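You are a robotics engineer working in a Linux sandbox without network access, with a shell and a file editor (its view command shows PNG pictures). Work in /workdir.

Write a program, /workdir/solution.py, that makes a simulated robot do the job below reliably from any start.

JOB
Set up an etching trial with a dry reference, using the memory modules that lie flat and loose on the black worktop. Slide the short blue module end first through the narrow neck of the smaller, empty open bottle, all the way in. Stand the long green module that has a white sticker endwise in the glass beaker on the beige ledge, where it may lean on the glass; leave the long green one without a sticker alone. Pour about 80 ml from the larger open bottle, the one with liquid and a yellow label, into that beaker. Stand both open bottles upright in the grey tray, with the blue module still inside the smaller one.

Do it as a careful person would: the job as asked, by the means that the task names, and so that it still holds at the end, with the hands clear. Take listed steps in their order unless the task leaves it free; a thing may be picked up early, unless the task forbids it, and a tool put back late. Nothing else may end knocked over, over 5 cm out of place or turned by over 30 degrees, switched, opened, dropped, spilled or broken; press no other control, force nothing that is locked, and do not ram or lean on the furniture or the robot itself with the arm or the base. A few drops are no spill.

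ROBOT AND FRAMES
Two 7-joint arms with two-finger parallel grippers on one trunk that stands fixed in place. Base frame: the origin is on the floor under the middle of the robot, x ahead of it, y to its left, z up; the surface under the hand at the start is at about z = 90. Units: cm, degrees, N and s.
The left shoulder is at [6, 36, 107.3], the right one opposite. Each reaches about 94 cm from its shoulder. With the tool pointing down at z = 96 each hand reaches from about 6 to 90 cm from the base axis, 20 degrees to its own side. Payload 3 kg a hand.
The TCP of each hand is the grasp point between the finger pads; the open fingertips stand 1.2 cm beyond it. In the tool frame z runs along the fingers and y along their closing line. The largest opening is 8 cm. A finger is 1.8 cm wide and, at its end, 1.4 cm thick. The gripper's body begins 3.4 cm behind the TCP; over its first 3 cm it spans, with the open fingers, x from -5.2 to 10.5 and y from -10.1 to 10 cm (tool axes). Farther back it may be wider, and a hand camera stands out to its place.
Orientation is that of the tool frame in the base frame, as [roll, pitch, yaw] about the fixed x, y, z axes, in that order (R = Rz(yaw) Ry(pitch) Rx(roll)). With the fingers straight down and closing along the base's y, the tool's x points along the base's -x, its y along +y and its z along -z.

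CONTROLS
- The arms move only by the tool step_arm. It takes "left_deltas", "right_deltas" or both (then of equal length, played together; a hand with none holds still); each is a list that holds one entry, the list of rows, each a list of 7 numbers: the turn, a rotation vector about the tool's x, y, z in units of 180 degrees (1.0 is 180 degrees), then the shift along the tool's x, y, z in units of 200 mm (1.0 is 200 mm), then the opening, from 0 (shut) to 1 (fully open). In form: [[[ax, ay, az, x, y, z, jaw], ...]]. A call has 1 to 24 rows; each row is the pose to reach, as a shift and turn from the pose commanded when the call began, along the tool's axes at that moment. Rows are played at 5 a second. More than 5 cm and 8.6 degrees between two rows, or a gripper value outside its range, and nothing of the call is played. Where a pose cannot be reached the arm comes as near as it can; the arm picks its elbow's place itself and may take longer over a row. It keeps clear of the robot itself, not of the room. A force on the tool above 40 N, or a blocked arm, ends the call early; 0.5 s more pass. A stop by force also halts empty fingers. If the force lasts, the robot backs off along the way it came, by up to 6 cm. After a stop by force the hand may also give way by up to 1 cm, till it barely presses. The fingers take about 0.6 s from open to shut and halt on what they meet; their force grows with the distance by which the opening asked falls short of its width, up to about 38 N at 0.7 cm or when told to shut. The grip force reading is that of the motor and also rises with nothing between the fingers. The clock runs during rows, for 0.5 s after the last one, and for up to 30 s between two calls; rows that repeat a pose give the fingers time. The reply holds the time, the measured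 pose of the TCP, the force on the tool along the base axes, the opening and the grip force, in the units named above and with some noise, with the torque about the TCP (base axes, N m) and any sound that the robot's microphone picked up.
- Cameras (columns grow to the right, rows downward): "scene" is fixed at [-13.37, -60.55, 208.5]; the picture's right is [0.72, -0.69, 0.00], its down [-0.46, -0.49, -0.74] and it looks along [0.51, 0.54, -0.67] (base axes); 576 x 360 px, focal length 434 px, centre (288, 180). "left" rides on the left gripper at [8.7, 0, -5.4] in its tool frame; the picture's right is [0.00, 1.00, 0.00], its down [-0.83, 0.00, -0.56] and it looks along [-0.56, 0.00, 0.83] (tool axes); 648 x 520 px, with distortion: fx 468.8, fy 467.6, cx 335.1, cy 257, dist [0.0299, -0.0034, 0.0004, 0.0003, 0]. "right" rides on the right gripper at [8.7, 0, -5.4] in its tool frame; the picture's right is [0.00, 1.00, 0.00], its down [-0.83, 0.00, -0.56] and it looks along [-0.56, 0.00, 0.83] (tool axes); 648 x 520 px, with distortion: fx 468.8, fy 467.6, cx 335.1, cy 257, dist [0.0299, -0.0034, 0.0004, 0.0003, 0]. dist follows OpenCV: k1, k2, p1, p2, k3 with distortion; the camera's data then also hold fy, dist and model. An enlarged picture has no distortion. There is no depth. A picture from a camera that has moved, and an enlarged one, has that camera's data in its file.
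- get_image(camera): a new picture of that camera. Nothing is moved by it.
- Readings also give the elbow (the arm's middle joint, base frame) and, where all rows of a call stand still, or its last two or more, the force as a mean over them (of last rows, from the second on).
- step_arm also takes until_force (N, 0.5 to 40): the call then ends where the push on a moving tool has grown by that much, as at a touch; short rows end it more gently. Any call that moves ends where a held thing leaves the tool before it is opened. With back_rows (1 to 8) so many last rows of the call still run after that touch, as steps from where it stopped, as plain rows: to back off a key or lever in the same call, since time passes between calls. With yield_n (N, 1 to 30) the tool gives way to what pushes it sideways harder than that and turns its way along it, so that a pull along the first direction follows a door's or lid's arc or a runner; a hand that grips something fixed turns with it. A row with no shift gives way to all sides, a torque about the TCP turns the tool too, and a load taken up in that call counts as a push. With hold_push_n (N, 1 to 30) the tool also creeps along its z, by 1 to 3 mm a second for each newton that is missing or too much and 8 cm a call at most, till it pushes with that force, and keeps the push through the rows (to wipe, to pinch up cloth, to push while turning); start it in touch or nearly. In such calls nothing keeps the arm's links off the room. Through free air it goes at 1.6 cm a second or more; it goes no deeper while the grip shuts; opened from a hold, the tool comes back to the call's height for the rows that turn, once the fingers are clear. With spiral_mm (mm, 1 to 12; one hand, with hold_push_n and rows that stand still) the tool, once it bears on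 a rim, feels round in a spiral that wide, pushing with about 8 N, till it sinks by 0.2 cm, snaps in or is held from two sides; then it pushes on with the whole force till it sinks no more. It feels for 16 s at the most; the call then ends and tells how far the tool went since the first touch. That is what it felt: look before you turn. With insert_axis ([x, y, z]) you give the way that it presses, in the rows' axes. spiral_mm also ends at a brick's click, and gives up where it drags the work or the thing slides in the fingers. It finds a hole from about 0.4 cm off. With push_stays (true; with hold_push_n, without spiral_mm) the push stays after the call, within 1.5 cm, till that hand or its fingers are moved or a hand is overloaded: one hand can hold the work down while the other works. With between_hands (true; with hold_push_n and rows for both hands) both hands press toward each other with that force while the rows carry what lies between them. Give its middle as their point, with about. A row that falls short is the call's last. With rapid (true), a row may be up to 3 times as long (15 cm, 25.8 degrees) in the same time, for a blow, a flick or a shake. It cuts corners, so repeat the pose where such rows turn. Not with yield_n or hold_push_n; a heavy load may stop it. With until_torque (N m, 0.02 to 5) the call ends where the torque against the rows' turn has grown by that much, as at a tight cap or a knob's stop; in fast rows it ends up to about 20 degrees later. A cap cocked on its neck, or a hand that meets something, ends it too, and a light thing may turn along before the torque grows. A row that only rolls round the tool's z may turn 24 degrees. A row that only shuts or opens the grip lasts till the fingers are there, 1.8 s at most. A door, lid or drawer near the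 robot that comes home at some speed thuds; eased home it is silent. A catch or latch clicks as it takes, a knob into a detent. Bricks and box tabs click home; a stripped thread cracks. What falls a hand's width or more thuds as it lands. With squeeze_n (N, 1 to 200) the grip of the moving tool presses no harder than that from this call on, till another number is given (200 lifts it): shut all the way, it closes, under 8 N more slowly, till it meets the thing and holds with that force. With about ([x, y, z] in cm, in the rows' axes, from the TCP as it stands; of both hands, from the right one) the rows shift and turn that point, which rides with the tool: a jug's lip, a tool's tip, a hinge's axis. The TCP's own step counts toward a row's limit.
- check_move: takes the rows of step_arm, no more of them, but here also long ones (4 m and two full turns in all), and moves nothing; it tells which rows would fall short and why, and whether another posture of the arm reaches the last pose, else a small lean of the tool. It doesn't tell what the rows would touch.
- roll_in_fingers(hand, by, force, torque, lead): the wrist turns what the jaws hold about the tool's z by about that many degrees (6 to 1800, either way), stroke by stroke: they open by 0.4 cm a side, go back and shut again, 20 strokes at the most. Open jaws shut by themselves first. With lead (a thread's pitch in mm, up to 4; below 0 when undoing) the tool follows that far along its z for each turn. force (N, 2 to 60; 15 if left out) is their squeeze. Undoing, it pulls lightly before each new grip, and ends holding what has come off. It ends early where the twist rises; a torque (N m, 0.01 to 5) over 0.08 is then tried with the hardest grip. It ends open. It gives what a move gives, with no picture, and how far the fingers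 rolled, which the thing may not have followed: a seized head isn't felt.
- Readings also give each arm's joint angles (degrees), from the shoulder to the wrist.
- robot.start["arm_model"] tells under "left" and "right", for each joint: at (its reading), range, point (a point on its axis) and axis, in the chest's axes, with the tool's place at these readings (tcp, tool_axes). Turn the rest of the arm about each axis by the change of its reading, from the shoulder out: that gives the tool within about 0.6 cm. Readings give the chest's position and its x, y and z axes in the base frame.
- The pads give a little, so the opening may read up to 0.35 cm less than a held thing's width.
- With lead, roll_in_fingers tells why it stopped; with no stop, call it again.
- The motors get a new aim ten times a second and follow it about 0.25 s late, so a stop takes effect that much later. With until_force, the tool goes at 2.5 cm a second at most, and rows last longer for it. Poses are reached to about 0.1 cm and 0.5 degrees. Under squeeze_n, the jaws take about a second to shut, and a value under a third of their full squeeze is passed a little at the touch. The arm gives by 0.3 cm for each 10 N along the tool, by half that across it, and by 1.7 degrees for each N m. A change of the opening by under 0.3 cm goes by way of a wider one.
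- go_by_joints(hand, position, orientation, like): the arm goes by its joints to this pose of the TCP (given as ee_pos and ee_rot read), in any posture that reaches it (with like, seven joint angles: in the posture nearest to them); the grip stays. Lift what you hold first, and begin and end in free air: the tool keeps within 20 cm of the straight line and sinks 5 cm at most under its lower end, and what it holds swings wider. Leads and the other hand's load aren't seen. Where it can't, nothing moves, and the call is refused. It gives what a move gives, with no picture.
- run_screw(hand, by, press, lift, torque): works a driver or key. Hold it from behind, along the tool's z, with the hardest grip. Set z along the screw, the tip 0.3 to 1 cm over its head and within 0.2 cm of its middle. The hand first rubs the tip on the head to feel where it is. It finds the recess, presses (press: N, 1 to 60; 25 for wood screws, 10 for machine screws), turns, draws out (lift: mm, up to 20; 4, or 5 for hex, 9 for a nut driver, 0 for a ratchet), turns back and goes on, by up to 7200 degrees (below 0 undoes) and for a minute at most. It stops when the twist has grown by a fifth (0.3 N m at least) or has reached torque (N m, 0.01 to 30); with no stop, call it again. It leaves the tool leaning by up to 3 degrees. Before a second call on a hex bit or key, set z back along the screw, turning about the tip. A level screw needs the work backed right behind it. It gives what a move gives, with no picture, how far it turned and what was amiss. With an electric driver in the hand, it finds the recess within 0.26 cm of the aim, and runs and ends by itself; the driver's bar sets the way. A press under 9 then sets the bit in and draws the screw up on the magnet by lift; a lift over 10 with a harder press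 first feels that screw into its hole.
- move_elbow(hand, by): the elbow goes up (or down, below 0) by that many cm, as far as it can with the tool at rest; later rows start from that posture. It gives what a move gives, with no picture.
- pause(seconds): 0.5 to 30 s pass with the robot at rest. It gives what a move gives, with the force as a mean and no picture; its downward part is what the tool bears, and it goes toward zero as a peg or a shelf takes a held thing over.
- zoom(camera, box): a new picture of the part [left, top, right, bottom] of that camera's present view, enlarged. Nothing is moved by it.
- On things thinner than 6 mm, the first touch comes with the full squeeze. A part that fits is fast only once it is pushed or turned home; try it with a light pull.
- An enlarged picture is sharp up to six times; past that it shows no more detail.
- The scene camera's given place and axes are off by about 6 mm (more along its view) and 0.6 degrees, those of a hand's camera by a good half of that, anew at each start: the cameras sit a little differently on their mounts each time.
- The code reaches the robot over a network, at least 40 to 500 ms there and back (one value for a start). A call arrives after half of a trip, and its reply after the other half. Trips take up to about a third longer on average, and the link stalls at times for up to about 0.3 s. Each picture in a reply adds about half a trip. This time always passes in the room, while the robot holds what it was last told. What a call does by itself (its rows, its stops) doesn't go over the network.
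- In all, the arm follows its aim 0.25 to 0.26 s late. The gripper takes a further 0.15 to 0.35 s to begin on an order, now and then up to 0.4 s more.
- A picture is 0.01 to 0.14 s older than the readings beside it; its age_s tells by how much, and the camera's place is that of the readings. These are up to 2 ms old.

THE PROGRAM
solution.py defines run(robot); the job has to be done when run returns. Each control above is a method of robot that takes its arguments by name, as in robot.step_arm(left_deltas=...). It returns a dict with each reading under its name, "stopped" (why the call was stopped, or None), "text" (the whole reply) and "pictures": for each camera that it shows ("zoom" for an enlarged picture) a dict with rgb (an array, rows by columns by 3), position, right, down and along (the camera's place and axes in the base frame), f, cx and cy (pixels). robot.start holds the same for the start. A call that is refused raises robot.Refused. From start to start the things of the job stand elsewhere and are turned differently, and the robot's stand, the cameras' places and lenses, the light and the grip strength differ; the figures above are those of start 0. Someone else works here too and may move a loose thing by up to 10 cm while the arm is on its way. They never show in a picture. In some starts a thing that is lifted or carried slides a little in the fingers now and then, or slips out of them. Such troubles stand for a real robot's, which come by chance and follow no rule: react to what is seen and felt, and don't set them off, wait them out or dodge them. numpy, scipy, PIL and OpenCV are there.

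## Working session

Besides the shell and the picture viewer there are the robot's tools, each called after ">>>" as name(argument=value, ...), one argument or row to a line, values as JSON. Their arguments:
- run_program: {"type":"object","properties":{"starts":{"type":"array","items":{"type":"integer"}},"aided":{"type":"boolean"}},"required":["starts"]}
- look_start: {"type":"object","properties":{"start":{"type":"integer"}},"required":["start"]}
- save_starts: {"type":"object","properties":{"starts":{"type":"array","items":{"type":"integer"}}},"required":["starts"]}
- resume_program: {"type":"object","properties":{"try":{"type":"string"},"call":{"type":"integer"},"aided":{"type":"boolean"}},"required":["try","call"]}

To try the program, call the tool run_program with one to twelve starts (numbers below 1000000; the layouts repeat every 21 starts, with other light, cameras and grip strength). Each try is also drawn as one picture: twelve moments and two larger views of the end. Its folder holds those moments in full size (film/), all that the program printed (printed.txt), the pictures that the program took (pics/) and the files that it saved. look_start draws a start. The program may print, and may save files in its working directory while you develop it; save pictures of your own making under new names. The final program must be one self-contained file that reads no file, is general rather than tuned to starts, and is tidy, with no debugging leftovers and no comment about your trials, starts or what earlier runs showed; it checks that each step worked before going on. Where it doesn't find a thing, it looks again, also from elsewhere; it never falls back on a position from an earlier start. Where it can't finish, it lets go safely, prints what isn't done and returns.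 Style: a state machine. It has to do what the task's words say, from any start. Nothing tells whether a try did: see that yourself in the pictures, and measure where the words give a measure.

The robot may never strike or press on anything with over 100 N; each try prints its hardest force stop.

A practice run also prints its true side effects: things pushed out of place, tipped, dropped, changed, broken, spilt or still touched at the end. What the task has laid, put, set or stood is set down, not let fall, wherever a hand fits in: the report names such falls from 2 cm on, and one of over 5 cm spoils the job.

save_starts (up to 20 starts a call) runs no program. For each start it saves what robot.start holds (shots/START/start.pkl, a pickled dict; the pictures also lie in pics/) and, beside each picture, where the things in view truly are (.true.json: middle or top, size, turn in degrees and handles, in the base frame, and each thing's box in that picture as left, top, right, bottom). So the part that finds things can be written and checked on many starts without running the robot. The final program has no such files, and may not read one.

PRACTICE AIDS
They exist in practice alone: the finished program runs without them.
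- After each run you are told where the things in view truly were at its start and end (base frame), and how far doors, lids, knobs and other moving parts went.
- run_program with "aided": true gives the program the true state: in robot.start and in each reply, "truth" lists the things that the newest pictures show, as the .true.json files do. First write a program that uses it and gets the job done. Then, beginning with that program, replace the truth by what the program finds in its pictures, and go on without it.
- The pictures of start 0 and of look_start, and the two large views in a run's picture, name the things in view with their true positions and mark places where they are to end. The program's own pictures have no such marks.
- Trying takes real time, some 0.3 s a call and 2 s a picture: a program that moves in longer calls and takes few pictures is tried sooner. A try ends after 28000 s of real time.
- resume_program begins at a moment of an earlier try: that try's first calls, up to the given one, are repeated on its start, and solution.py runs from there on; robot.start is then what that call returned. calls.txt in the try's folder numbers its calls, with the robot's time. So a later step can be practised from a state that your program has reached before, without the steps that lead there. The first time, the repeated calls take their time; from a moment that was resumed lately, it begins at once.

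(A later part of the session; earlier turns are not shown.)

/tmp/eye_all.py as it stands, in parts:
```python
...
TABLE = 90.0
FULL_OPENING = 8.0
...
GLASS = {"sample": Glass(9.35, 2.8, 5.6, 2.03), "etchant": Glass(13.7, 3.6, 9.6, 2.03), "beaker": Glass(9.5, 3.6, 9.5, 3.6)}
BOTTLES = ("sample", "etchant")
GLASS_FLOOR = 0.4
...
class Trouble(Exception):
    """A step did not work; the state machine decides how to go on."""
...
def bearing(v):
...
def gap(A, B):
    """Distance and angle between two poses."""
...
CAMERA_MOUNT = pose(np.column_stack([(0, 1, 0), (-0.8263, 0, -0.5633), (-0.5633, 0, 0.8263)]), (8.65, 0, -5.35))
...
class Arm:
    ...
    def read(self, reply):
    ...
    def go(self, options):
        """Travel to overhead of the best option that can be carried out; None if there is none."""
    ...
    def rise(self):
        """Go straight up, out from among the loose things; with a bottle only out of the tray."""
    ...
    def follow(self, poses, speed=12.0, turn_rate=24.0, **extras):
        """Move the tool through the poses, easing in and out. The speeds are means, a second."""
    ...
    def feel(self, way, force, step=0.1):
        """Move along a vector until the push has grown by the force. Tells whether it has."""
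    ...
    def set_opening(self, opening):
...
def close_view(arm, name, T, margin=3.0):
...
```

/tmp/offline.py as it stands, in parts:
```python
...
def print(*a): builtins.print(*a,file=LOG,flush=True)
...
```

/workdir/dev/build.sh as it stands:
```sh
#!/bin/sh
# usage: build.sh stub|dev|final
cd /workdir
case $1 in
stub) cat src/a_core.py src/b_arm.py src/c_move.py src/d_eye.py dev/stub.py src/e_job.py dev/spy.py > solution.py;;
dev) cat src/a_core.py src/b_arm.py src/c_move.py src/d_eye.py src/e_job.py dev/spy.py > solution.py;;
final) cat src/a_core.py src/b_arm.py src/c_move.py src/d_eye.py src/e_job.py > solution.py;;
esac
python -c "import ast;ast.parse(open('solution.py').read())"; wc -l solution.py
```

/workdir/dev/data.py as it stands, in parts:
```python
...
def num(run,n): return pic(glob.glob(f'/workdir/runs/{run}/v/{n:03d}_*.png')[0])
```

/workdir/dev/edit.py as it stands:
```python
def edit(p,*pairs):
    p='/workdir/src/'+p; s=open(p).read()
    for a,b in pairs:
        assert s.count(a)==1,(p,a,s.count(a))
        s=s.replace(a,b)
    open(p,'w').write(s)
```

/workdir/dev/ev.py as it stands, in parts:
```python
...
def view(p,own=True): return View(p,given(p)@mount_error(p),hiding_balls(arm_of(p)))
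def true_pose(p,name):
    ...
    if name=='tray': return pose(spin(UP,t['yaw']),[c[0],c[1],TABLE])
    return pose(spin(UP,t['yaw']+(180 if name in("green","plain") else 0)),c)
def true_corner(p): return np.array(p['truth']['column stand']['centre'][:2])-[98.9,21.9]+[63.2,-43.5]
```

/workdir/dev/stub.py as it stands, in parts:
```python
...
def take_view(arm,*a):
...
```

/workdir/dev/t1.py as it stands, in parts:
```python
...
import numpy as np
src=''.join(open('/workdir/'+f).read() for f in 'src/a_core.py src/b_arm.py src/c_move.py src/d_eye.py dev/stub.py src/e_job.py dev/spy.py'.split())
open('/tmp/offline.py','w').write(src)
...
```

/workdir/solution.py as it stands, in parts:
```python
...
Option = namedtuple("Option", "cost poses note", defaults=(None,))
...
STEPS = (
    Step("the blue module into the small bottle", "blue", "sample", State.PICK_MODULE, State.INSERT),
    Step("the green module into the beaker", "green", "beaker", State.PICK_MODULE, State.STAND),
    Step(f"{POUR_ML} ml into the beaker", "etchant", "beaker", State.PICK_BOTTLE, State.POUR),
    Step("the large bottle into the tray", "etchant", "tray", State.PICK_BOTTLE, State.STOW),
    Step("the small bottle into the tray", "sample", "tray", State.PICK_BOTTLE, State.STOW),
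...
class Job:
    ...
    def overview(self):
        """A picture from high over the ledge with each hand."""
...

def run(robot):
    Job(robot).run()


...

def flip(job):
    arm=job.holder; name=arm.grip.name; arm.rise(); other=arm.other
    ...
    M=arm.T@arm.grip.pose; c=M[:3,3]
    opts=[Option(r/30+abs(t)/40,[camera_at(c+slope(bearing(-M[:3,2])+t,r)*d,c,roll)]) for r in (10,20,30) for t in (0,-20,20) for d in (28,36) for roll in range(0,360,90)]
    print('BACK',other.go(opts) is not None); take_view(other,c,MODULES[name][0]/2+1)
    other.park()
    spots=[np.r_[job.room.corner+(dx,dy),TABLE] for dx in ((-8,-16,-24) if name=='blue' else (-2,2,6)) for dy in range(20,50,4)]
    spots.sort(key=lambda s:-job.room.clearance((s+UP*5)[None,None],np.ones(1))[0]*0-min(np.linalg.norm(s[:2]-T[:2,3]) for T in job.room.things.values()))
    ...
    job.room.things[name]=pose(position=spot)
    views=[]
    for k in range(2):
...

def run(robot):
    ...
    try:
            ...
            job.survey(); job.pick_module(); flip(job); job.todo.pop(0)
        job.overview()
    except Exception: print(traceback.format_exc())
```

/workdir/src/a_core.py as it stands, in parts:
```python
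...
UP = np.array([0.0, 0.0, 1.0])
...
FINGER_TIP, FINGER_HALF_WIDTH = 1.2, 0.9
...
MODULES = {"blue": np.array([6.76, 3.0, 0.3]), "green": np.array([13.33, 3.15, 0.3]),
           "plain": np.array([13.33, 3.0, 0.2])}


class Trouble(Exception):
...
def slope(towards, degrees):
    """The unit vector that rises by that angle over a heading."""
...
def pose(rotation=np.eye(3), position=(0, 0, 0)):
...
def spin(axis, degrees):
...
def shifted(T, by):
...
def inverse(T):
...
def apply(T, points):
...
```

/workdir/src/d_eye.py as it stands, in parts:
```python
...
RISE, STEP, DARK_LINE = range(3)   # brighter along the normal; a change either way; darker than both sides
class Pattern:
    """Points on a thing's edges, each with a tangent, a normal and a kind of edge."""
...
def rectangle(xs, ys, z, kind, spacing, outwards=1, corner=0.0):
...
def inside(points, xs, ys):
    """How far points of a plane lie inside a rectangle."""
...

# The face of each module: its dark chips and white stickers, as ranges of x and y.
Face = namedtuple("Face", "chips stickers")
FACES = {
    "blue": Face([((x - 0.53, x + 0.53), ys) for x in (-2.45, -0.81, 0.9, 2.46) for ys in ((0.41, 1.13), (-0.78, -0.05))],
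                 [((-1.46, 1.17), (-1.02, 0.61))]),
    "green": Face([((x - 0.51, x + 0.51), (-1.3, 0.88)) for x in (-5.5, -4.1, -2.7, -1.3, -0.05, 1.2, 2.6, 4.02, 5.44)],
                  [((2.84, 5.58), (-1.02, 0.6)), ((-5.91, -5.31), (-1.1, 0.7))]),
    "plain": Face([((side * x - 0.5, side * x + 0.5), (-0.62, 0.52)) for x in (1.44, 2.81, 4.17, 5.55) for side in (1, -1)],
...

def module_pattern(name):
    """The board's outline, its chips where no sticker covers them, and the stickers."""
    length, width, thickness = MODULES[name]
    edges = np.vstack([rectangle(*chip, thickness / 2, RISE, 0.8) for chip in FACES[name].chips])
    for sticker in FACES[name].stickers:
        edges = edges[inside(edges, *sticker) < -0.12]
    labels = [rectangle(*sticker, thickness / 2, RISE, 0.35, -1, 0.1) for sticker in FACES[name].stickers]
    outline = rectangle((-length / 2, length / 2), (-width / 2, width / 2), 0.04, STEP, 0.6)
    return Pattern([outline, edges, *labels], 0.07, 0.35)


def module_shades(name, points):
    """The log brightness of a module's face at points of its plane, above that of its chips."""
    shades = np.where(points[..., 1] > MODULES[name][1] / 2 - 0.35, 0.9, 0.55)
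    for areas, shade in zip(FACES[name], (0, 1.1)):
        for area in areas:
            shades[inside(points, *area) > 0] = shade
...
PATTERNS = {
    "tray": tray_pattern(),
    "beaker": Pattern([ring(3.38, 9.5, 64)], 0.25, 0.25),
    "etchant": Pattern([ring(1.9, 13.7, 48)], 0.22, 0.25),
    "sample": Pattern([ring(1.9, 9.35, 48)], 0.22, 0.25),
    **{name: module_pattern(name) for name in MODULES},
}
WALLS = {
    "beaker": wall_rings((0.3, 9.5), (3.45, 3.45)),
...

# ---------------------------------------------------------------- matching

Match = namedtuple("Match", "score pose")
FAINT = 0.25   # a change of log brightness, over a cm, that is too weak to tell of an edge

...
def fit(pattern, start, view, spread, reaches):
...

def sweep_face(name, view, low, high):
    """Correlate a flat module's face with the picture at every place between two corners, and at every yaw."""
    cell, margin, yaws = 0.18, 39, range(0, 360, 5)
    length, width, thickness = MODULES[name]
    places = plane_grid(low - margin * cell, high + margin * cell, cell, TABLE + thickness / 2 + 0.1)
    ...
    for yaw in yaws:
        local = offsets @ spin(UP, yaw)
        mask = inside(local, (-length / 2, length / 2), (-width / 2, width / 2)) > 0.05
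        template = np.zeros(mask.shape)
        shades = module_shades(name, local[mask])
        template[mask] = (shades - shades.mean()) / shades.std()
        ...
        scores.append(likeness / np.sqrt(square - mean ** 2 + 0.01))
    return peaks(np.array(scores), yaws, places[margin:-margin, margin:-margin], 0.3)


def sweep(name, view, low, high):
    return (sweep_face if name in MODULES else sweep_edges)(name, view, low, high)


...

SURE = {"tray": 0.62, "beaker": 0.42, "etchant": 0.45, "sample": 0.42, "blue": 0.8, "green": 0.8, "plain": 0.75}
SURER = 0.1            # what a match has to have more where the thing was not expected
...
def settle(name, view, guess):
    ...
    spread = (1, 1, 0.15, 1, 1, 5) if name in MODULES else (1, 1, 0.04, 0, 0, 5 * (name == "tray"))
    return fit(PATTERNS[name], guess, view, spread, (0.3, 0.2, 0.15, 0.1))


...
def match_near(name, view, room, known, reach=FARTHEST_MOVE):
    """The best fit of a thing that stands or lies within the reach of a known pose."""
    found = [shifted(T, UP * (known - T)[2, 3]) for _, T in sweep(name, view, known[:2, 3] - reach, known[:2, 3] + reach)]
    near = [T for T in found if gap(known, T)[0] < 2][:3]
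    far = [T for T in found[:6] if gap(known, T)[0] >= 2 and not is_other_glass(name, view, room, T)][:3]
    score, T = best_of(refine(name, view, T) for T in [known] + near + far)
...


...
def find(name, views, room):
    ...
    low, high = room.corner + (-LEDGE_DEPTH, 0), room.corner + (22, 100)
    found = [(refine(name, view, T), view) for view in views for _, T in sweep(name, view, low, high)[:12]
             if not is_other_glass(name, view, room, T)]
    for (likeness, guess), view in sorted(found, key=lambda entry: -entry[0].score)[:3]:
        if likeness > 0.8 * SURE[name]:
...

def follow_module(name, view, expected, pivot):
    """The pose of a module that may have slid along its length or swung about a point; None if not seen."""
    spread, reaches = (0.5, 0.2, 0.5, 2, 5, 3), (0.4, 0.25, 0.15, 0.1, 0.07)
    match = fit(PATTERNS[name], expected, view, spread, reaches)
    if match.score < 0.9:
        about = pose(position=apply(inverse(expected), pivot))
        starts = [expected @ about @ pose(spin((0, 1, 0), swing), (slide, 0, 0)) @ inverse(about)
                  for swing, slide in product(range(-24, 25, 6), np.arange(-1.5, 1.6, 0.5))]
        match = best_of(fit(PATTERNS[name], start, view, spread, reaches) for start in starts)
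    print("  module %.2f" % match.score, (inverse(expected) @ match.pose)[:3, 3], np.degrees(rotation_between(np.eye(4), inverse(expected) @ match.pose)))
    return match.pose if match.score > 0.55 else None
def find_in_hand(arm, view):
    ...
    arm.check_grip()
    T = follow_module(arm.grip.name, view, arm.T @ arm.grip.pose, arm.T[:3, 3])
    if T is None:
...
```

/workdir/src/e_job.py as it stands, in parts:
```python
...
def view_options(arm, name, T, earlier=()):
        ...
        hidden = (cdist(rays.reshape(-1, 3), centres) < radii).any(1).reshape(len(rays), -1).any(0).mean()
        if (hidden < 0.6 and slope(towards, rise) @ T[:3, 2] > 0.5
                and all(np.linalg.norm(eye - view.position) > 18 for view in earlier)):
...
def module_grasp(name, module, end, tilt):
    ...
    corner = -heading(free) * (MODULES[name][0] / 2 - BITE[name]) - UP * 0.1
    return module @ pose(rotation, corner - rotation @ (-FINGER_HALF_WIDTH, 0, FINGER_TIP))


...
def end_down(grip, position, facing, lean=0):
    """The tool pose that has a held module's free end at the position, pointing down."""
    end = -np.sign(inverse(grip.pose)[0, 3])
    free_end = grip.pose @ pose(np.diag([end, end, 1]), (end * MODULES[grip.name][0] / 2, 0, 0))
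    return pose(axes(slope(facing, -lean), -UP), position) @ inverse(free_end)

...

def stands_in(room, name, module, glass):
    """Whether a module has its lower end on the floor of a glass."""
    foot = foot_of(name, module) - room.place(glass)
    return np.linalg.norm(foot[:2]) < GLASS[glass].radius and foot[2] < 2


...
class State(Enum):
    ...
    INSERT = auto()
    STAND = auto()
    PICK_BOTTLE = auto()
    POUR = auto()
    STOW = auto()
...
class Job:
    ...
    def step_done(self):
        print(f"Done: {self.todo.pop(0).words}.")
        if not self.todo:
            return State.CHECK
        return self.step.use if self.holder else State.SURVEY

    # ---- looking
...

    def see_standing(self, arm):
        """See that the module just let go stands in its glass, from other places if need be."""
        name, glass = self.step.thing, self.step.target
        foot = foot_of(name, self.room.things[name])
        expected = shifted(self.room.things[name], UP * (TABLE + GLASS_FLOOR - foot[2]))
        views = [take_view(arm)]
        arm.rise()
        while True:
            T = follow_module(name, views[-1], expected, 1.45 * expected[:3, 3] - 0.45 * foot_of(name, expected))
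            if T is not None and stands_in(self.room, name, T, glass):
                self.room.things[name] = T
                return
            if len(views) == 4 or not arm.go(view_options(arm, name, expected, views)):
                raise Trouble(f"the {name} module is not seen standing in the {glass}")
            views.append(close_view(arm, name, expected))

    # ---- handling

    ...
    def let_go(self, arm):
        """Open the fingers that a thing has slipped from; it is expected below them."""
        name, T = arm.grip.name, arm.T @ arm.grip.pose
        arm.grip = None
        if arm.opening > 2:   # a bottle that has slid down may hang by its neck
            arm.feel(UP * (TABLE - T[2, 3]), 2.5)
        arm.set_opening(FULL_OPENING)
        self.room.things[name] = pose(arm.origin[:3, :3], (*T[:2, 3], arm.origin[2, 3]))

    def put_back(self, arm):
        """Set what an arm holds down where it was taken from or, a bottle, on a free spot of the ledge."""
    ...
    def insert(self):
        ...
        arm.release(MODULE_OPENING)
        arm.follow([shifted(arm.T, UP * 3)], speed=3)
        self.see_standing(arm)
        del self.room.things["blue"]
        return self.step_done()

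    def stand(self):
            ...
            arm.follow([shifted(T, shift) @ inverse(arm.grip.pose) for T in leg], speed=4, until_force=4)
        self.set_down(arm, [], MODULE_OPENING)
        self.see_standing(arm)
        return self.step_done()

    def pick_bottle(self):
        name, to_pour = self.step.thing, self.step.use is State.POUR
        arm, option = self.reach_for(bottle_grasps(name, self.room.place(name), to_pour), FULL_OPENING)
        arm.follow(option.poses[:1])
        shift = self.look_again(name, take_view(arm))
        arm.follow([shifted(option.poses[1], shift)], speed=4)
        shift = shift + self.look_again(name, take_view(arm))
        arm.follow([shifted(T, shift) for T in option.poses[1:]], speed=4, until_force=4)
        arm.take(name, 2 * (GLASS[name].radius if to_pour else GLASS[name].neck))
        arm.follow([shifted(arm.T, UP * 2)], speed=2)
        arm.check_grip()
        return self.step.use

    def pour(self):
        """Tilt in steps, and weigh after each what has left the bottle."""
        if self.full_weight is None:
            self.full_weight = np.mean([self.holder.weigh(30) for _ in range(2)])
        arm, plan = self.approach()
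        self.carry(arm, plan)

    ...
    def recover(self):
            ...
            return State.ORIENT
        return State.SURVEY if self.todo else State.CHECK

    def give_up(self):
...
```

View /workdir/viz/backs.png

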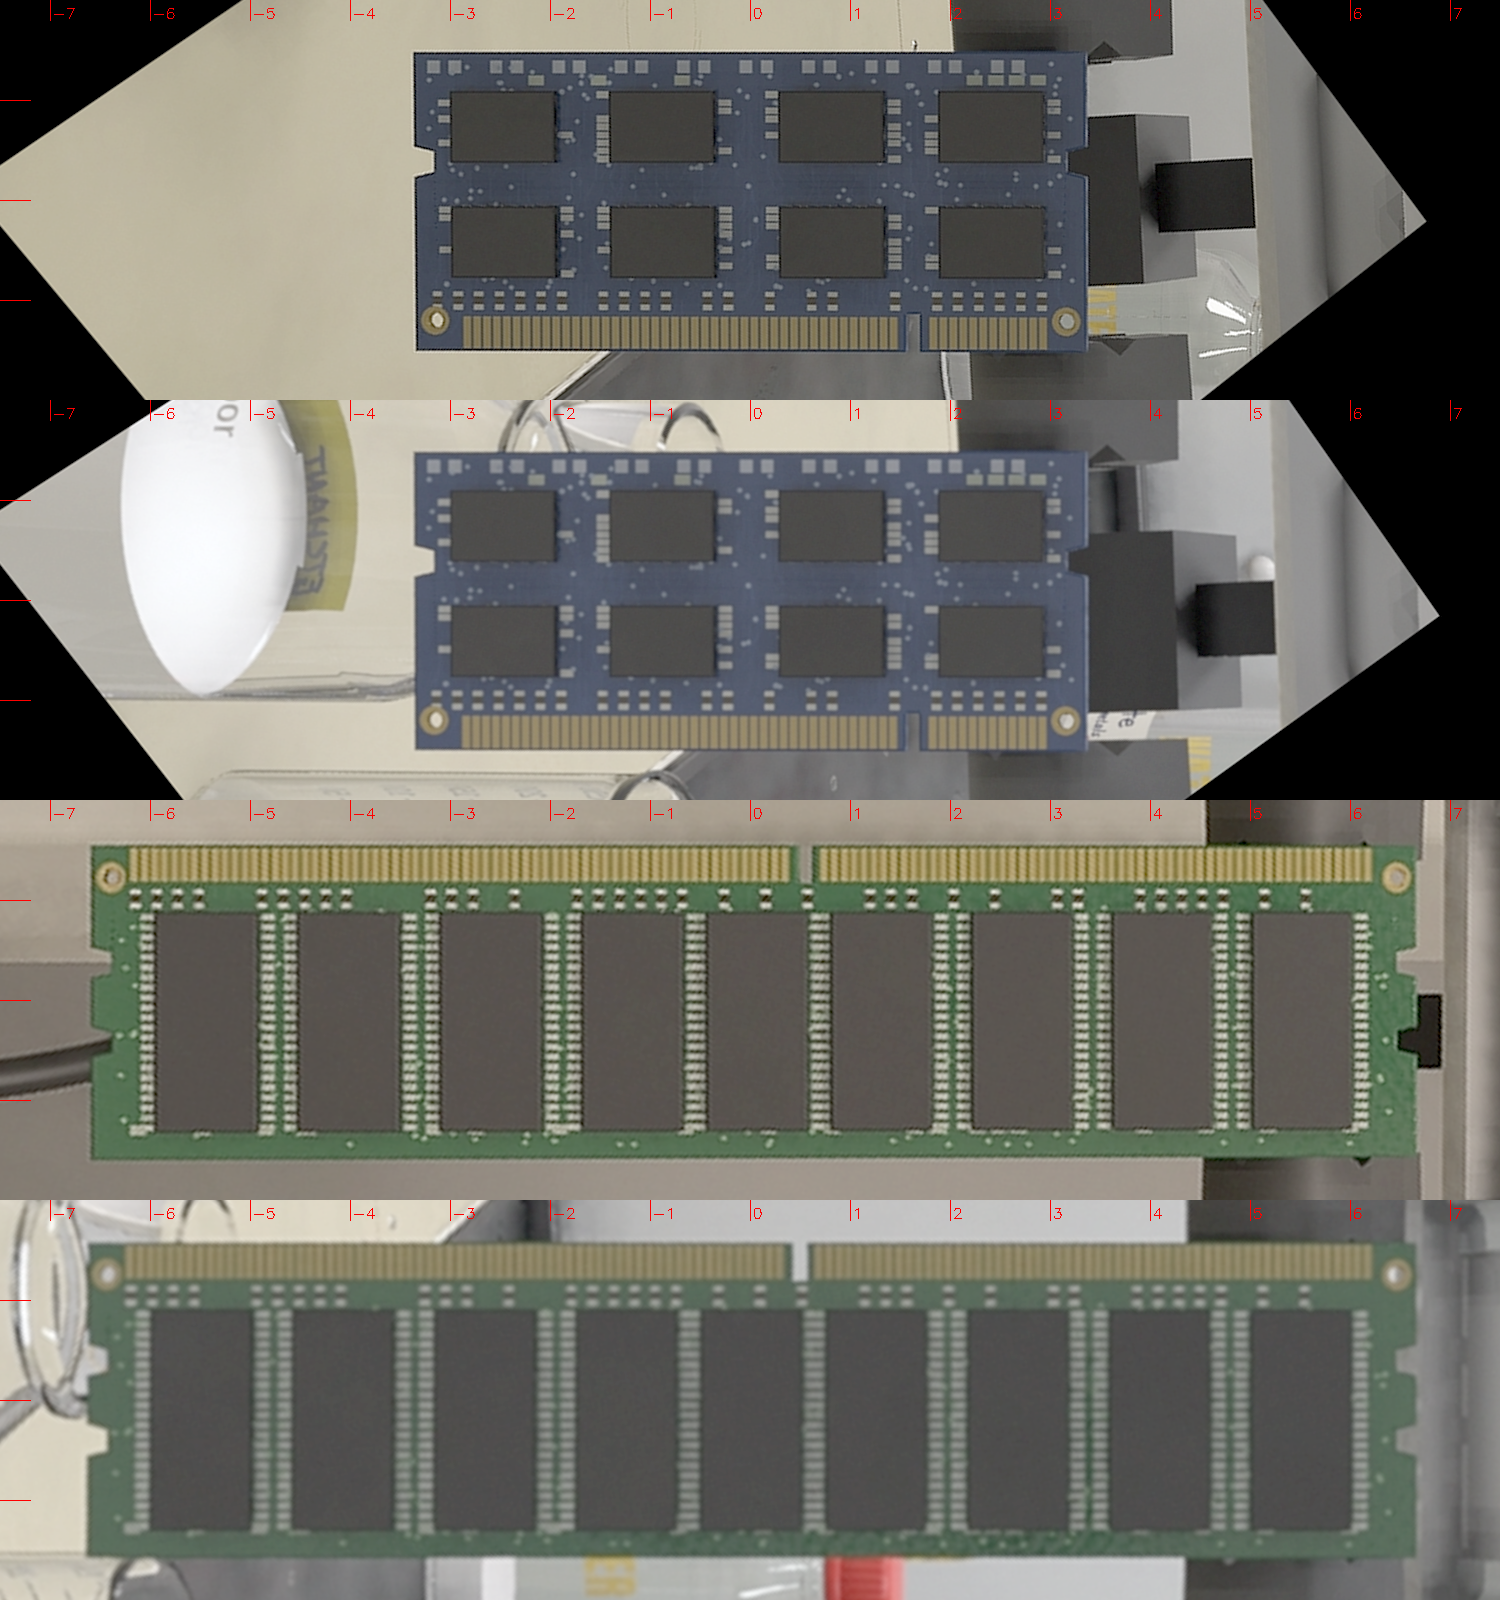

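```bash
cd /workdir; cp -r src old/src_021; cat dev/stub.py dev/t1.py | head -120; python - <<'E'
import sys; sys.path.insert(0,'dev')
from edit import edit
edit('a_core.py',('''           "plain": np.array([13.33, 3.0, 0.2])}
''','''           "plain": np.array([13.33, 3.0, 0.2])}
TURNED_OVER = np.diag([-1.0, 1.0, -1.0, 1.0])
'''))
edit('d_eye.py',
('''# The face of each module: its dark chips and white stickers, as ranges of x and y.
''','''# Each module's dark chips and white stickers, as ranges of x and y. Its back has the chips alone.
'''),
('''    "blue": Face([((x - 0.53, x + 0.53), ys) for x in (-2.45, -0.81, 0.9, 2.46) for ys in ((0.41, 1.13), (-0.78, -0.05))],
                 [((-1.46, 1.17), (-1.02, 0.61))]),''',
'''    "blue": Face([((x - 0.53, x + 0.53), ys) for x in (-2.46, -0.9, 0.81, 2.45) for ys in ((-1.13, -0.41), (0.05, 0.78))],
                 [((-1.17, 1.46), (-0.61, 1.02))]),'''),
('''def module_pattern(name):
    """The board's outline, its chips where no sticker covers them, and the stickers."""
    length, width, thickness = MODULES[name]
    edges = np.vstack([rectangle(*chip, thickness / 2, RISE, 0.8) for chip in FACES[name].chips])
    for sticker in FACES[name].stickers:
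        edges = edges[inside(edges, *sticker) < -0.12]
    labels = [rectangle(*sticker, thickness / 2, RISE, 0.35, -1, 0.1) for sticker in FACES[name].stickers]
    outline = rectangle((-length / 2, length / 2), (-width / 2, width / 2), 0.04, STEP, 0.6)
    return Pattern([outline, edges, *labels], 0.07, 0.35)


def module_shades(name, points):
    """The log brightness of a module's face at points of its plane, above that of its chips."""
    shades = np.where(points[..., 1] > MODULES[name][1] / 2 - 0.35, 0.9, 0.55)
    for areas, shade in zip(FACES[name], (0, 1.1)):
''','''def face_of(name, side):
    """A module's front (1) or back (-1)."""
    return FACES[name] if side > 0 else FACES[name]._replace(stickers=[])


def module_pattern(name, side):
    """The board's outline, its chips where no sticker covers them, and the stickers."""
    (length, width, thickness), (chips, stickers) = MODULES[name], face_of(name, side)
    edges = np.vstack([rectangle(*chip, side * thickness / 2, RISE, 0.8) for chip in chips])
    for sticker in stickers:
        edges = edges[inside(edges, *sticker) < -0.12]
    labels = [rectangle(*sticker, thickness / 2, RISE, 0.35, -1, 0.1) for sticker in stickers]
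    outline = rectangle((-length / 2, length / 2), (-width / 2, width / 2), side * 0.04, STEP, 0.6)
    return Pattern([outline, edges, *labels], 0.07, 0.35)


def module_shades(name, side, points):
    """The log brightness of a module's side at points of its plane, above that of its chips."""
    shades = np.where(points[..., 1] > MODULES[name][1] / 2 - 0.35, 0.9, 0.55)
    for areas, shade in zip(face_of(name, side), (0, 1.1)):
'''),
('''    **{name: module_pattern(name) for name in MODULES},
}
''','''    **{name: module_pattern(name, 1) for name in MODULES},
}
BACKS = {name: module_pattern(name, -1) for name in MODULES}
'''),
('''

# ---------------------------------------------------------------- matching
''','''

def pattern_seen(name, T, view):
    """The pattern of that side of a thing which is turned to the camera."""
    return BACKS[name] if name in MODULES and apply(inverse(T), view.position)[2] < 0 else PATTERNS[name]


# ---------------------------------------------------------------- matching
'''),
('''def sweep_face(name, view, low, high):
    """Correlate a flat module's face with the picture at every place between two corners, and at every yaw."""
    cell, margin, yaws = 0.18, 39, range(0, 360, 5)
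''','''def sweep_face(name, side, view, low, high):
    """Correlate a flat module's side with the picture at every place between two corners, and at every yaw."""
    cell, margin, yaws = 0.18, 39, range(0, 360, 5)
    upper = np.eye(4) if side > 0 else TURNED_OVER
'''),
('''        local = offsets @ spin(UP, yaw)
''','''        local = offsets @ spin(UP, yaw) @ upper[:3, :3]
'''),
('module_shades(name, local[mask])','module_shades(name, side, local[mask])'),
('''    return peaks(np.array(scores), yaws, places[margin:-margin, margin:-margin], 0.3)


def sweep(name, view, low, high):
    return (sweep_face if name in MODULES else sweep_edges)(name, view, low, high)
''','''    return [Match(score, T @ upper) for score, T in peaks(np.array(scores), yaws, places[margin:-margin, margin:-margin], 0.3)]


def sweep(name, side, view, low, high):
    return sweep_face(name, side, view, low, high) if name in MODULES else sweep_edges(name, view, low, high)
'''),
('return fit(PATTERNS[name], guess, view, spread, (0.3, 0.2, 0.15, 0.1))','return fit(pattern_seen(name, guess, view), guess, view, spread, (0.3, 0.2, 0.15, 0.1))'),
('''    found = [shifted(T, UP * (known - T)[2, 3]) for _, T in sweep(name, view, known[:2, 3] - reach, known[:2, 3] + reach)]
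''','''    found = [shifted(T, UP * (known - T)[2, 3])
             for _, T in sweep(name, known[2, 2], view, known[:2, 3] - reach, known[:2, 3] + reach)]
'''),
('''    found = [(refine(name, view, T), view) for view in views for _, T in sweep(name, view, low, high)[:12]
             if not is_other_glass(name, view, room, T)]
''','''    sides = (1, -1) if name in MODULES and known is not None else (1,)   # a module that has fallen may lie face down
    found = [(refine(name, view, T), view) for view, side in product(views, sides)
             for _, T in sweep(name, side, view, low, high)[:12] if not is_other_glass(name, view, room, T)]
'''),
('''def follow_module(name, view, expected, pivot):
    """The pose of a module that may have slid along its length or swung about a point; None if not seen."""
    spread, reaches = (0.5, 0.2, 0.5, 2, 5, 3), (0.4, 0.25, 0.15, 0.1, 0.07)
    match = fit(PATTERNS[name], expected, view, spread, reaches)
    if match.score < 0.9:
        about = pose(position=apply(inverse(expected), pivot))
        starts = [expected @ about @ pose(spin((0, 1, 0), swing), (slide, 0, 0)) @ inverse(about)
                  for swing, slide in product(range(-24, 25, 6), np.arange(-1.5, 1.6, 0.5))]
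        match = best_of(fit(PATTERNS[name], start, view, spread, reaches) for start in starts)
''','''def follow_module(name, view, expected, pivots, slides):
    """The pose of a module that may have swung about one of some points and slid along its length; None if not seen."""
    spread, reaches = (0.5, 0.2, 0.5, 2, 5, 3), (0.4, 0.25, 0.15, 0.1, 0.07)
    match = fit(pattern_seen(name, expected, view), expected, view, spread, reaches)
    if match.score < 0.9:
        starts = [expected @ pose(position=pivot) @ pose(spin((0, 1, 0), swing), (slide, 0, 0)) @ pose(position=-pivot)
                  for pivot, swing, slide in product(apply(inverse(expected), pivots), range(-30, 31, 6), slides)]
        match = best_of(fit(pattern_seen(name, start, view), start, view, spread, reaches) for start in starts)
'''),
('T = follow_module(arm.grip.name, view, arm.T @ arm.grip.pose, arm.T[:3, 3])','T = follow_module(arm.grip.name, view, arm.T @ arm.grip.pose, [arm.T[:3, 3]], np.arange(-1.5, 1.6, 0.5))'),
)
edit('e_job.py',
('hidden < 0.6 and slope(towards, rise) @ T[:3, 2] > 0.5','hidden < 0.6 and abs(slope(towards, rise) @ T[:3, 2]) > 0.5'),
('''    return module @ pose(rotation, corner - rotation @ (-FINGER_HALF_WIDTH, 0, FINGER_TIP))
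''','''    upper = module if module[2, 2] > 0 else module @ TURNED_OVER
    return upper @ pose(rotation, corner - rotation @ (-FINGER_HALF_WIDTH, 0, FINGER_TIP))
'''),
('''    end = -np.sign(inverse(grip.pose)[0, 3])
    free_end = grip.pose @ pose(np.diag([end, end, 1]), (end * MODULES[grip.name][0] / 2, 0, 0))
''','''    end, side = np.sign(apply(inverse(grip.pose), CAMERA_MOUNT[:3, 3])[2]), None
'''),
)
E
```

```text
NAMES=dict(blue='laptop memory module',green='memory module',sample='sample bottle',etchant='etchant bottle',beaker='lab beaker',tray='laptop tray',plain='plain')
class SView: pass
def take_view(arm,*a):
    v=SView(); v.position=(arm.T@CAMERA_MOUNT)[:3,3]; v.arm=arm; return v
def calibrate(arm): arm.lens=True
def true_pose(name):
    if name=='plain': return pose(spin(UP,-99),[*(find_corner(0)+(10.1,42.2)),90.1])
    t=SPY.truth[NAMES[name]]; c=np.array(t['centre'],float)
    if name in GLASS: return pose(position=[c[0],c[1],t['foot_top_z'][0]])
    if name=='tray': return pose(spin(UP,t['yaw']),[c[0],c[1],TABLE])
    return pose(spin(UP,t['yaw']),c)
def find_corner(views): return np.array(SPY.truth['column stand']['centre'][:2])-[98.9,21.9]+[63.2,-43.5]
def find(name,views,room): return true_pose(name)
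def find_near(name,view,room): return true_pose(name)
def follow_module(name,view,expected,pivot):
    if name=='green' and not view.arm.grip:
        up=expected[:3,3]-foot_of(name,expected); R=pose(spin(np.cross(UP,up),8)); A=pose(position=pivot)
        return shifted(A@R@inverse(A)@expected,-UP*0.55)
    return expected
def find_neck(name,view,room): return true_pose(name)
import sys,time,io,contextlib; sys.path.insert(0,'/workdir/dev')
from fake import Fake
import numpy as np
src=''.join(open('/workdir/'+f).read() for f in 'src/a_core.py src/b_arm.py src/c_move.py src/d_eye.py dev/stub.py src/e_job.py dev/spy.py'.split())
open('/tmp/offline.py','w').write(src)
def load():
    ns={}; exec(compile(src,'/tmp/offline.py','exec'),ns); return ns
def one(n,verbose=False,edit=None):
    ns=load(); out=[]; full=[]
    def pr(*a):
        l=' '.join(str(x) for x in a); full.append(l)
        if l.startswith('=='):
            if a[1] not in('survey','orient','check'): out.append('|'+a[1][:2])
        elif 'POSTURE' in l: pass
        elif not l.startswith(' ') and not l.startswith('Done') and not l.startswith('At '): out.append('<'+l[-200:]+'>')
    ns['print']=pr
    claim=ns['Arm'].claim
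    def cl(self,plan):
        if len(plan.option.poses)>1 and (self.grip or sys._getframe(1).f_code.co_name=='start_on') and not (self.grip and self.grip.name in ns['MODULES'] and sys._getframe(1).f_code.co_name!='start_on'):
            T=plan.option.poses[-1 if ns['STATE'][0]!='pour' else 0]; c=self.clearance(plan.postures,self.balls(),['sample','beaker','etchant']).min()
            h=(plan.poses[0]@self.grip.pose)[2,3]-90 if self.grip and self.grip.name in ns['GLASS'] else None
            out.append('%s c%.1f y%d p%d%s%s s%d'%(self.side[0],plan.cost,ns['bearing'](T[:3,2] if T[2,2]>-.99 else T[:3,0]),np.degrees(np.arcsin(-T[2,2].clip(-1,1))).round(),' tw%d'%plan.option.note[1] if ns['STATE'][0]=='pour' else '',' h%.0f'%h if h else '',self.chain.slack(plan.postures).min()))
        claim(self,plan)
    ns['Arm'].claim=cl
    f=Fake(ns,n)
    if edit: edit(f)
    ns['run'](f)
    print(n,' '.join(out),'go',sum('go_b' in l for l in full))
    if verbose: print('\n'.join(full))
    return ns
if __name__=='__main__':
    for n in sys.argv[1:]:
        if n!='v': one(int(n),'v' in sys.argv)
```

```bash
cd /workdir; python - <<'E'
import sys; sys.path.insert(0,'dev')
from edit import edit
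edit('e_job.py',
('''    end, side = np.sign(apply(inverse(grip.pose), CAMERA_MOUNT[:3, 3])[2]), None
''','''    end = -np.sign(inverse(grip.pose)[0, 3])
    side = np.sign((inverse(grip.pose) @ CAMERA_MOUNT)[2, 3])
    free_end = grip.pose @ pose(np.diag([end, end * side, side]), (end * MODULES[grip.name][0] / 2, 0, 0))
'''),
('''def stands_in(room, name, module, glass):
''','''def on_floor(name, module):
    """A module's pose when it has sunk straight down to the floor of a glass."""
    return shifted(module, UP * (TABLE + GLASS_FLOOR - foot_of(name, module)[2]))


def stands_in(room, name, module, glass):
'''),
('''    return np.linalg.norm(foot[:2]) < GLASS[glass].radius and foot[2] < 2
''','''    return np.linalg.norm(foot[:2]) < GLASS[glass].radius and foot[2] < 2 and abs(module[2, 0]) > 0.7
'''),
('''    STAND = auto()
''','''    STAND = auto()
    CONFIRM = auto()
'''),
('''    def see_standing(self, arm):
        """See that the module just let go stands in its glass, from other places if need be."""
        name, glass = self.step.thing, self.step.target
        foot = foot_of(name, self.room.things[name])
        expected = shifted(self.room.things[name], UP * (TABLE + GLASS_FLOOR - foot[2]))
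        views = [take_view(arm)]
        arm.rise()
        while True:
            T = follow_module(name, views[-1], expected, 1.45 * expected[:3, 3] - 0.45 * foot_of(name, expected))
            if T is not None and stands_in(self.room, name, T, glass):
                self.room.things[name] = T
                return
            if len(views) == 4 or not arm.go(view_options(arm, name, expected, views)):
                raise Trouble(f"the {name} module is not seen standing in the {glass}")
            views.append(close_view(arm, name, expected))

''','''    def was_left_in_glass(self):
        """Whether the step's module left the fingers where it has to fall into its glass."""
        name, things = self.step.thing, self.room.things
        return (name in MODULES and name in things and self.step.target in things
                and stands_in(self.room, name, on_floor(name, things[name]), self.step.target))

'''),
('''        name, T = arm.grip.name, arm.T @ arm.grip.pose
        arm.grip = None
        if arm.opening > 2:   # a bottle that has slid down may hang by its neck
            arm.feel(UP * (TABLE - T[2, 3]), 2.5)
        arm.set_opening(FULL_OPENING)
        self.room.things[name] = pose(arm.origin[:3, :3], (*T[:2, 3], arm.origin[2, 3]))
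''','''        name, T = arm.grip.name, arm.T @ arm.grip.pose
        arm.grip, self.room.things[name] = None, T
        if arm.opening > 2:   # a bottle that has slid down may hang by its neck
            arm.feel(UP * (TABLE - T[2, 3]), 2.5)
        arm.set_opening(MODULE_OPENING if name in MODULES else FULL_OPENING)
        if not self.was_left_in_glass():
            self.room.things[name] = pose(arm.origin[:3, :3], (*T[:2, 3], arm.origin[2, 3]))
'''),
('''        arm.follow([shifted(arm.T, UP * 3)], speed=3)
        self.see_standing(arm)
        del self.room.things["blue"]
        return self.step_done()
''','''        arm.follow([shifted(arm.T, UP * 3)], speed=3)
        return State.CONFIRM
'''),
('''        self.set_down(arm, [], MODULE_OPENING)
        self.see_standing(arm)
        return self.step_done()
''','''        self.set_down(arm, [], MODULE_OPENING)
        return State.CONFIRM

    def confirm(self):
        """See that the module stands in its glass, from other places if need be; else go and look for it."""
        name, glass = self.step.thing, self.step.target
        expected = on_floor(name, self.room.things[name])
        arm = min(self.arms, key=lambda arm: gap(arm.T, expected)[0])
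        pivots = np.linspace(foot_of(name, expected), expected[:3, 3], 3)[1] * (1, 1, 1), 1.45 * expected[:3, 3] - 0.45 * foot_of(name, expected)
        views = [take_view(arm)]
        arm.rise()
        while True:
            T = follow_module(name, views[-1], expected, pivots, np.arange(-1, 1.1, 0.5))
            if T is not None and stands_in(self.room, name, T, glass):
                self.room.things[name] = T
                if glass in BOTTLES:
                    del self.room.things[name]
                return self.step_done()
            if len(views) == 4 or not arm.go(view_options(arm, name, expected, views)):
                print(f"The {name} module is not seen standing in the {glass}.")
                return State.SURVEY
            views.append(close_view(arm, name, expected))
'''),
('''        return State.SURVEY if self.todo else State.CHECK
''','''        if not self.todo:
            return State.CHECK
        return State.CONFIRM if self.was_left_in_glass() else State.SURVEY
'''),
('''        pivots = np.linspace(foot_of(name, expected), expected[:3, 3], 3)[1] * (1, 1, 1), 1.45 * expected[:3, 3] - 0.45 * foot_of(name, expected)
''','''        pivots = [expected[:3, 3] + share * (expected[:3, 3] - foot_of(name, expected)) for share in (-0.3, 0.45)]
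'''))
s=open('dev/stub.py').read()
s=s.replace('def follow_module(name,view,expected,pivot):','def follow_module(name,view,expected,pivots,slides):').replace('A=pose(position=pivot)','A=pose(position=pivots[-1])')
open('dev/stub.py','w').write(s)
s=open('dev/ev.py').read()
s=s.replace('(180 if name in("green","plain") else 0)','180')
open('dev/ev.py','w').write(s)
E
cat > /tmp/t2.py <<'E'
import sys; sys.path.insert(0,'dev')
from ev import *
import time
class R: pass
for run,ns,name in (('021_start113',(47,50,104,105,57,58),'blue'),('021_start122',(47,50,106,107),'blue'),('021_start113',(94,98,104,105),'green'),('021_start122',(94,98,106,107),'green'),('021_start113',(8,9,22),'blue'),('021_start122',(9,10,23),'blue'),('021_start113',(57,58,69),'green')):
    for n in ns:
        p=num(run,n); v=view(p); c=p['corner']; t=time.time()
        out=[]
        for side in (1,-1):
            f=[refine(name,v,T) for _,T in sweep(name,side,v,c+(-31.5,0),c+(22,100))[:12]]
            f.sort(key=lambda m:-m.score)
            out.append(' '.join('%.2f(%.1f %.1f %.1f)'%(m.score,*m.pose[:3,3]) for m in f[:2]))
        print(run,n,name,' | '.join(out),'%.1fs'%(time.time()-t))
E
OMP_NUM_THREADS=1 timeout 500 python -u /tmp/t2.py
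```

```text
021_start113 47 blue 0.29(52.5 2.8 90.3) 0.26(33.0 0.8 90.3) | 0.87(42.0 -6.2 90.3) 0.73(42.0 -5.8 90.2) 4.0s
021_start113 50 blue 0.52(52.7 -31.5 90.2) 0.50(62.4 -29.0 90.2) | 0.92(42.0 -6.2 90.2) 0.83(42.0 -5.8 90.2) 4.2s
021_start113 104 blue 0.60(68.2 19.3 90.2) 0.44(75.8 22.1 90.2) | 0.76(42.0 -5.8 90.2) 0.41(62.9 -37.0 90.3) 4.4s
021_start113 105 blue 0.51(69.0 18.0 90.3) 0.47(69.0 19.6 90.3) | 0.96(42.2 -5.9 90.2) 0.21(59.4 26.4 90.3) 4.3s
021_start113 57 blue 0.46(69.0 19.7 90.2) 0.44(68.9 17.9 90.3) | 0.99(42.2 -5.9 90.2) 0.22(59.4 26.4 90.3) 3.6s
021_start113 58 blue 0.62(68.2 19.3 90.2) 0.61(75.5 22.1 90.2) | 0.85(41.9 -6.2 90.3) 0.74(42.0 -5.8 90.2) 3.3s
021_start122 47 blue 0.33(39.8 2.4 90.2) 0.32(32.6 0.1 90.2) | 0.68(41.8 -14.2 90.2) 0.23(27.2 -27.2 90.3) 3.5s
021_start122 50 blue 0.60(59.9 -37.0 90.3) 0.53(59.8 -36.2 90.3) | 0.81(41.8 -14.4 90.3) 0.02(37.5 7.9 90.2) 3.1s
021_start122 106 blue 0.56(57.9 -8.5 90.2) 0.46(68.6 20.1 90.2) | 0.70(70.5 32.7 90.3) 0.69(71.1 33.8 90.3) 3.0s
021_start122 107 blue 0.59(68.2 19.4 90.2) 0.53(75.5 22.2 90.2) | 0.76(41.6 -13.9 90.2) 0.33(63.3 -36.9 90.2) 3.8s
021_start113 94 green 0.63(54.5 -19.9 90.3) 0.53(52.6 -22.0 90.3) | 0.82(55.4 -19.2 90.2) 0.68(54.4 -20.0 90.2) 5.2s
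021_start113 98 green 0.55(53.6 -21.2 90.2) 0.54(52.7 -21.9 90.3) | 0.99(55.8 -19.5 90.2) 0.41(78.3 -36.2 90.2) 5.2s
021_start113 104 green 0.55(52.7 -22.0 90.3) 0.50(67.4 23.7 90.2) | 0.95(55.8 -19.4 90.3) 0.76(54.5 -20.0 90.2) 5.7s
021_start113 105 green 0.37(40.4 -5.8 90.2) 0.35(44.1 -5.6 90.2) | 0.25(59.4 -0.4 90.2) 0.24(59.4 -1.9 90.3) 5.2s
021_start122 94 green 0.40(54.5 0.3 90.3) 0.35(61.5 -36.6 90.3) | 0.87(56.7 -3.2 90.5) 0.46(65.3 -36.6 90.2) 4.0s
021_start122 98 green 0.45(54.6 0.3 90.3) 0.37(78.2 17.8 90.3) | 0.92(56.6 -3.3 90.5) 0.75(56.0 -2.0 90.4) 4.2s
021_start122 106 green 0.51(54.5 0.9 90.3) 0.44(71.0 23.1 90.2) | 0.88(56.6 -2.7 90.3) 0.78(55.8 -1.6 90.3) 4.4s
021_start122 107 green 0.51(54.5 0.7 90.3) 0.45(66.2 23.7 90.2) | 0.93(56.6 -2.9 90.3) 0.80(55.9 -1.7 90.3) 3.4s
021_start113 8 blue 0.95(63.7 -0.6 90.3) 0.66(68.4 19.3 90.2) | 0.40(73.0 -37.0 90.2) 0.25(59.3 20.5 90.2) 3.0s
021_start113 9 blue 0.48(69.0 17.9 90.3) 0.47(69.0 19.6 90.3) | 0.22(59.4 26.4 90.3) 0.21(59.4 28.0 90.3) 2.9s
021_start113 22 blue 0.94(63.6 -0.7 90.2) 0.40(77.3 13.7 90.2) | 0.36(60.0 -5.7 90.2) 0.33(60.0 11.6 90.2) 3.2s
021_start122 9 blue 0.92(63.6 -0.5 90.3) 0.59(68.3 19.4 90.2) | 0.21(59.2 13.7 90.2) 0.21(59.2 17.6 90.2) 4.0s
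021_start122 10 blue 0.48(68.6 20.1 90.3) 0.48(59.9 0.8 90.2) | 0.77(71.8 35.5 90.3) 0.71(70.5 32.7 90.3) 5.0s
021_start122 23 blue 0.91(63.6 -0.7 90.3) 0.41(77.4 13.9 90.2) | 0.31(60.0 11.6 90.2) 0.31(60.0 7.7 90.2) 5.1s
021_start113 57 green 0.37(40.4 -5.8 90.2) 0.34(44.0 -5.5 90.2) | 0.23(59.4 -1.9 90.2) 0.21(59.4 3.5 90.2) 4.5s
021_start113 58 green 0.97(64.8 1.4 90.3) 0.50(66.2 23.8 90.3) | 0.42(35.0 19.4 90.2) 0.31(64.4 -37.0 90.2) 4.8s
021_start113 69 green 0.94(64.8 1.3 90.3) 0.43(79.6 9.9 90.3) | 0.31(60.0 10.9 90.2) 0.31(60.0 -4.6 90.2) 4.7s
```

```bash
cd /workdir; cat > /tmp/t2.py <<'E'
import sys; sys.path.insert(0,'dev')
from ev import *
import time
for run,ns,name in (('021_start113',(48,51),'blue'),('021_start122',(48,51),'blue'),('021_start113',(95,99),'green'),('021_start122',(95,99),'green')):
    for n in ns:
        p=num(run,n); v=view(p); c=p['corner']; t=time.time()
        out=[]
        for side in (1,-1):
            f=[refine(name,v,T) for _,T in sweep(name,side,v,c+(-31.5,0),c+(22,100))[:12]]
            f.sort(key=lambda m:-m.score)
            out.append(' '.join('%.2f(%.1f %.1f %.1f y%.0f t%.0f)'%(m.score,*m.pose[:3,3],bearing(m.pose[:3,0]),np.degrees(np.arccos(m.pose[2,2]))) for m in f[:2]))
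        print(run,n,name,' | '.join(out),'%.1fs'%(time.time()-t))
E
OMP_NUM_THREADS=1 timeout 500 python -u /tmp/t2.py
```

```text
021_start113 48 blue 0.37(46.7 -7.8 90.2 y149 t0) 0.29(32.2 0.7 90.2 y-40 t0) | 0.91(42.0 -6.1 90.1 y-7 t179) 0.76(42.1 -5.8 90.3 y173 t180) 5.6s
021_start113 51 blue 0.24(49.6 -21.1 90.2 y-11 t0) 0.21(37.8 -4.2 90.2 y120 t1) | 0.95(42.0 -6.1 90.3 y-8 t179) 0.31(31.2 2.0 90.2 y-85 t180) 4.9s
021_start122 48 blue 0.49(46.7 -14.4 90.2 y-179 t0) 0.44(41.9 -16.0 90.2 y-177 t0) | 0.72(41.8 -14.2 90.2 y-178 t180) 0.17(27.3 -27.5 90.3 y90 t180) 5.5s
021_start122 51 blue 0.51(41.7 -13.0 90.2 y1 t1) 0.43(46.6 -14.3 90.2 y-179 t0) | 0.89(41.7 -14.5 90.2 y1 t179) 0.60(43.4 -14.4 90.3 y1 t180) 5.9s
021_start113 95 green 0.59(53.5 -21.2 90.1 y-141 t1) 0.56(54.7 -19.9 90.5 y40 t1) | 0.95(55.7 -19.3 90.2 y40 t179) 0.63(54.4 -20.0 90.3 y-141 t179) 5.0s
021_start113 99 green 0.63(52.8 -21.8 90.4 y-142 t2) 0.58(53.6 -21.2 90.2 y-141 t2) | 1.00(55.8 -19.4 90.3 y39 t179) 0.78(54.8 -20.3 90.3 y39 t178) 4.8s
021_start122 95 green 0.49(55.2 -0.7 90.4 y120 t0) 0.47(54.6 0.4 90.4 y120 t0) | 0.93(56.7 -3.1 90.6 y-60 t178) 0.68(56.0 -1.9 90.5 y-60 t179) 5.4s
021_start122 99 green 0.45(54.6 0.3 90.4 y120 t1) 0.25(59.8 -11.9 90.2 y92 t0) | 0.96(56.6 -3.2 90.6 y-60 t178) 0.70(55.9 -2.0 90.5 y-60 t178) 4.9s
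```

```bash
cd /workdir; sed -i 's/"blue": 0.8, "green": 0.8/"blue": 0.75, "green": 0.8/' src/d_eye.py; tail -32 runs/021_start113/solution.py > /tmp/flip_old.py; python - <<'E'
s=open('/tmp/flip_old.py').read()
s=s[s.index('def flip(job)'):]
s=s[:s.index("    opts=[Option(r/30")]+s[s.index("    spots=[np.r_"):]
s=s[:s.index("    views=[]")]+s[s.index("\ndef run(robot)"):]
s=s.replace("        job.overview()\n","        job.todo=list(STEPS); job.run()\n")
open('dev/flip.py','w').write('\n'+s)
E
cat dev/flip.py; cat dev/all.sh; (OMP_NUM_THREADS=1 timeout 400 python -u dev/t1.py 3 1 > /tmp/o1.txt 2>&1 & OMP_NUM_THREADS=1 timeout 400 python -u dev/t1.py 13 0 > /tmp/o2.txt 2>&1; wait); cat /tmp/o1.txt /tmp/o2.txt; dev/build.sh dev
```

```text
def flip(job):
    arm=job.holder; name=arm.grip.name; arm.rise(); other=arm.other
    o=arm.go([Option(0,[end_down(arm.grip,np.array([38.,0,112]),f)]) for f in (75,90,105,255,270,285)])
    arm.grip=find_in_hand(arm,take_view(arm)); arm.claimed=arm.claimed[:0]
    M=arm.T@arm.grip.pose; c=M[:3,3]
    spots=[np.r_[job.room.corner+(dx,dy),TABLE] for dx in ((-8,-16,-24) if name=='blue' else (-2,2,6)) for dy in range(20,50,4)]
    spots.sort(key=lambda s:-job.room.clearance((s+UP*5)[None,None],np.ones(1))[0]*0-min(np.linalg.norm(s[:2]-T[:2,3]) for T in job.room.things.values()))
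    options=[Option(k/2+h/3+(30-abs(lean))/10,[end_down(arm.grip,spot+UP*h,f,lean)]) for k,spot in enumerate(spots[:4]) for h in (1,3,5) for f in range(0,360,30) for lean in (-30,-20,20,30)]
    options=[o for o in options if (o.poses[0]@arm.grip.pose)[2,2]<-0.1]
    o=arm.go(options); arm.follow(o.poses); arm.release(8); arm.weigh(2); arm.rise()
    spot=job.room.place(name)*(1,1,0)+UP*TABLE
    job.room.things[name]=pose(position=spot)

def run(robot):
    global SPY,JOB
    SPY=Spy(robot); JOB=job=Job(SPY)
    try:
        job.orient()
        for k in range(2):
            job.survey(); job.pick_module(); flip(job); job.todo.pop(0)
        job.todo=list(STEPS); job.run()
    except Exception: print(traceback.format_exc())
#!/bin/sh
cd /workdir; export OMP_NUM_THREADS=1
timeout 570 python -u dev/t1.py 0 1 2 3 4 5 6 7 8 9 > /tmp/a.txt 2>&1 &
timeout 570 python -u dev/t1.py 10 11 12 13 14 15 16 17 18 19 20 > /tmp/b.txt 2>&1; wait; cat /tmp/a.txt /tmp/b.txt | sed 's/<The job is done.>/OK/'
3 |pi l c3.0 y72 p45 s26 |in l c1.2 y-90 p45 s53 |co |pi r c3.1 y81 p45 s39 |st r c3.0 y-15 p65 s24 |co |pi l c1.5 y-120 p20 s34 |po l c3.2 y-134 p20 tw-30 h2 s18 |st l c6.0 y-119 p20 h12 s31 |pi l c1.3 y0 p90 s40 |st l c5.2 y105 p90 h16 s23 <The job is done.> <END real 121> go 71
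1 |pi r c2.7 y72 p45 s40 |in r c3.5 y119 p45 s20 |co |pi r c3.0 y81 p45 s43 |st r c4.1 y29 p65 s39 |co |pi r c3.1 y45 p20 s23 |po r c3.5 y15 p20 tw0 h2 s24 |st r c3.2 y-14 p20 h6 s21 |pi l c1.4 y59 p90 s59 |st l c5.0 y59 p90 h16 s19 <The job is done.> <END real 107> go 81
13 |pi l c4.0 y72 p55 s15 |in l c1.3 y-90 p35 s46 |co |pi r c3.0 y81 p45 s33 |st r c3.0 y0 p65 s20 |co |pi l c2.4 y-135 p30 s57 |po l c3.3 y-135 p30 tw-30 h2 s18 |st l c3.7 y-134 p30 h12 s36 |pi r c1.2 y119 p90 s19 |st r c2.8 y120 p90 h2 s20 <The job is done.> <END real 88> go 76
0 |pi r c3.9 y72 p45 s31 |in r c3.6 y-89 p45 s14 |co |pi r c3.8 y81 p45 s38 |st r c2.7 y-14 p65 s22 |co |pi r c1.5 y14 p20 s56 |po r c2.9 y-14 p20 tw0 h2 s48 |st r c3.1 y-59 p20 h6 s22 |pi r c0.7 y-120 p90 s50 |st r c4.3 y-120 p90 h2 s24 <The job is done.> <END real 58> go 70
1770 solution.py
```

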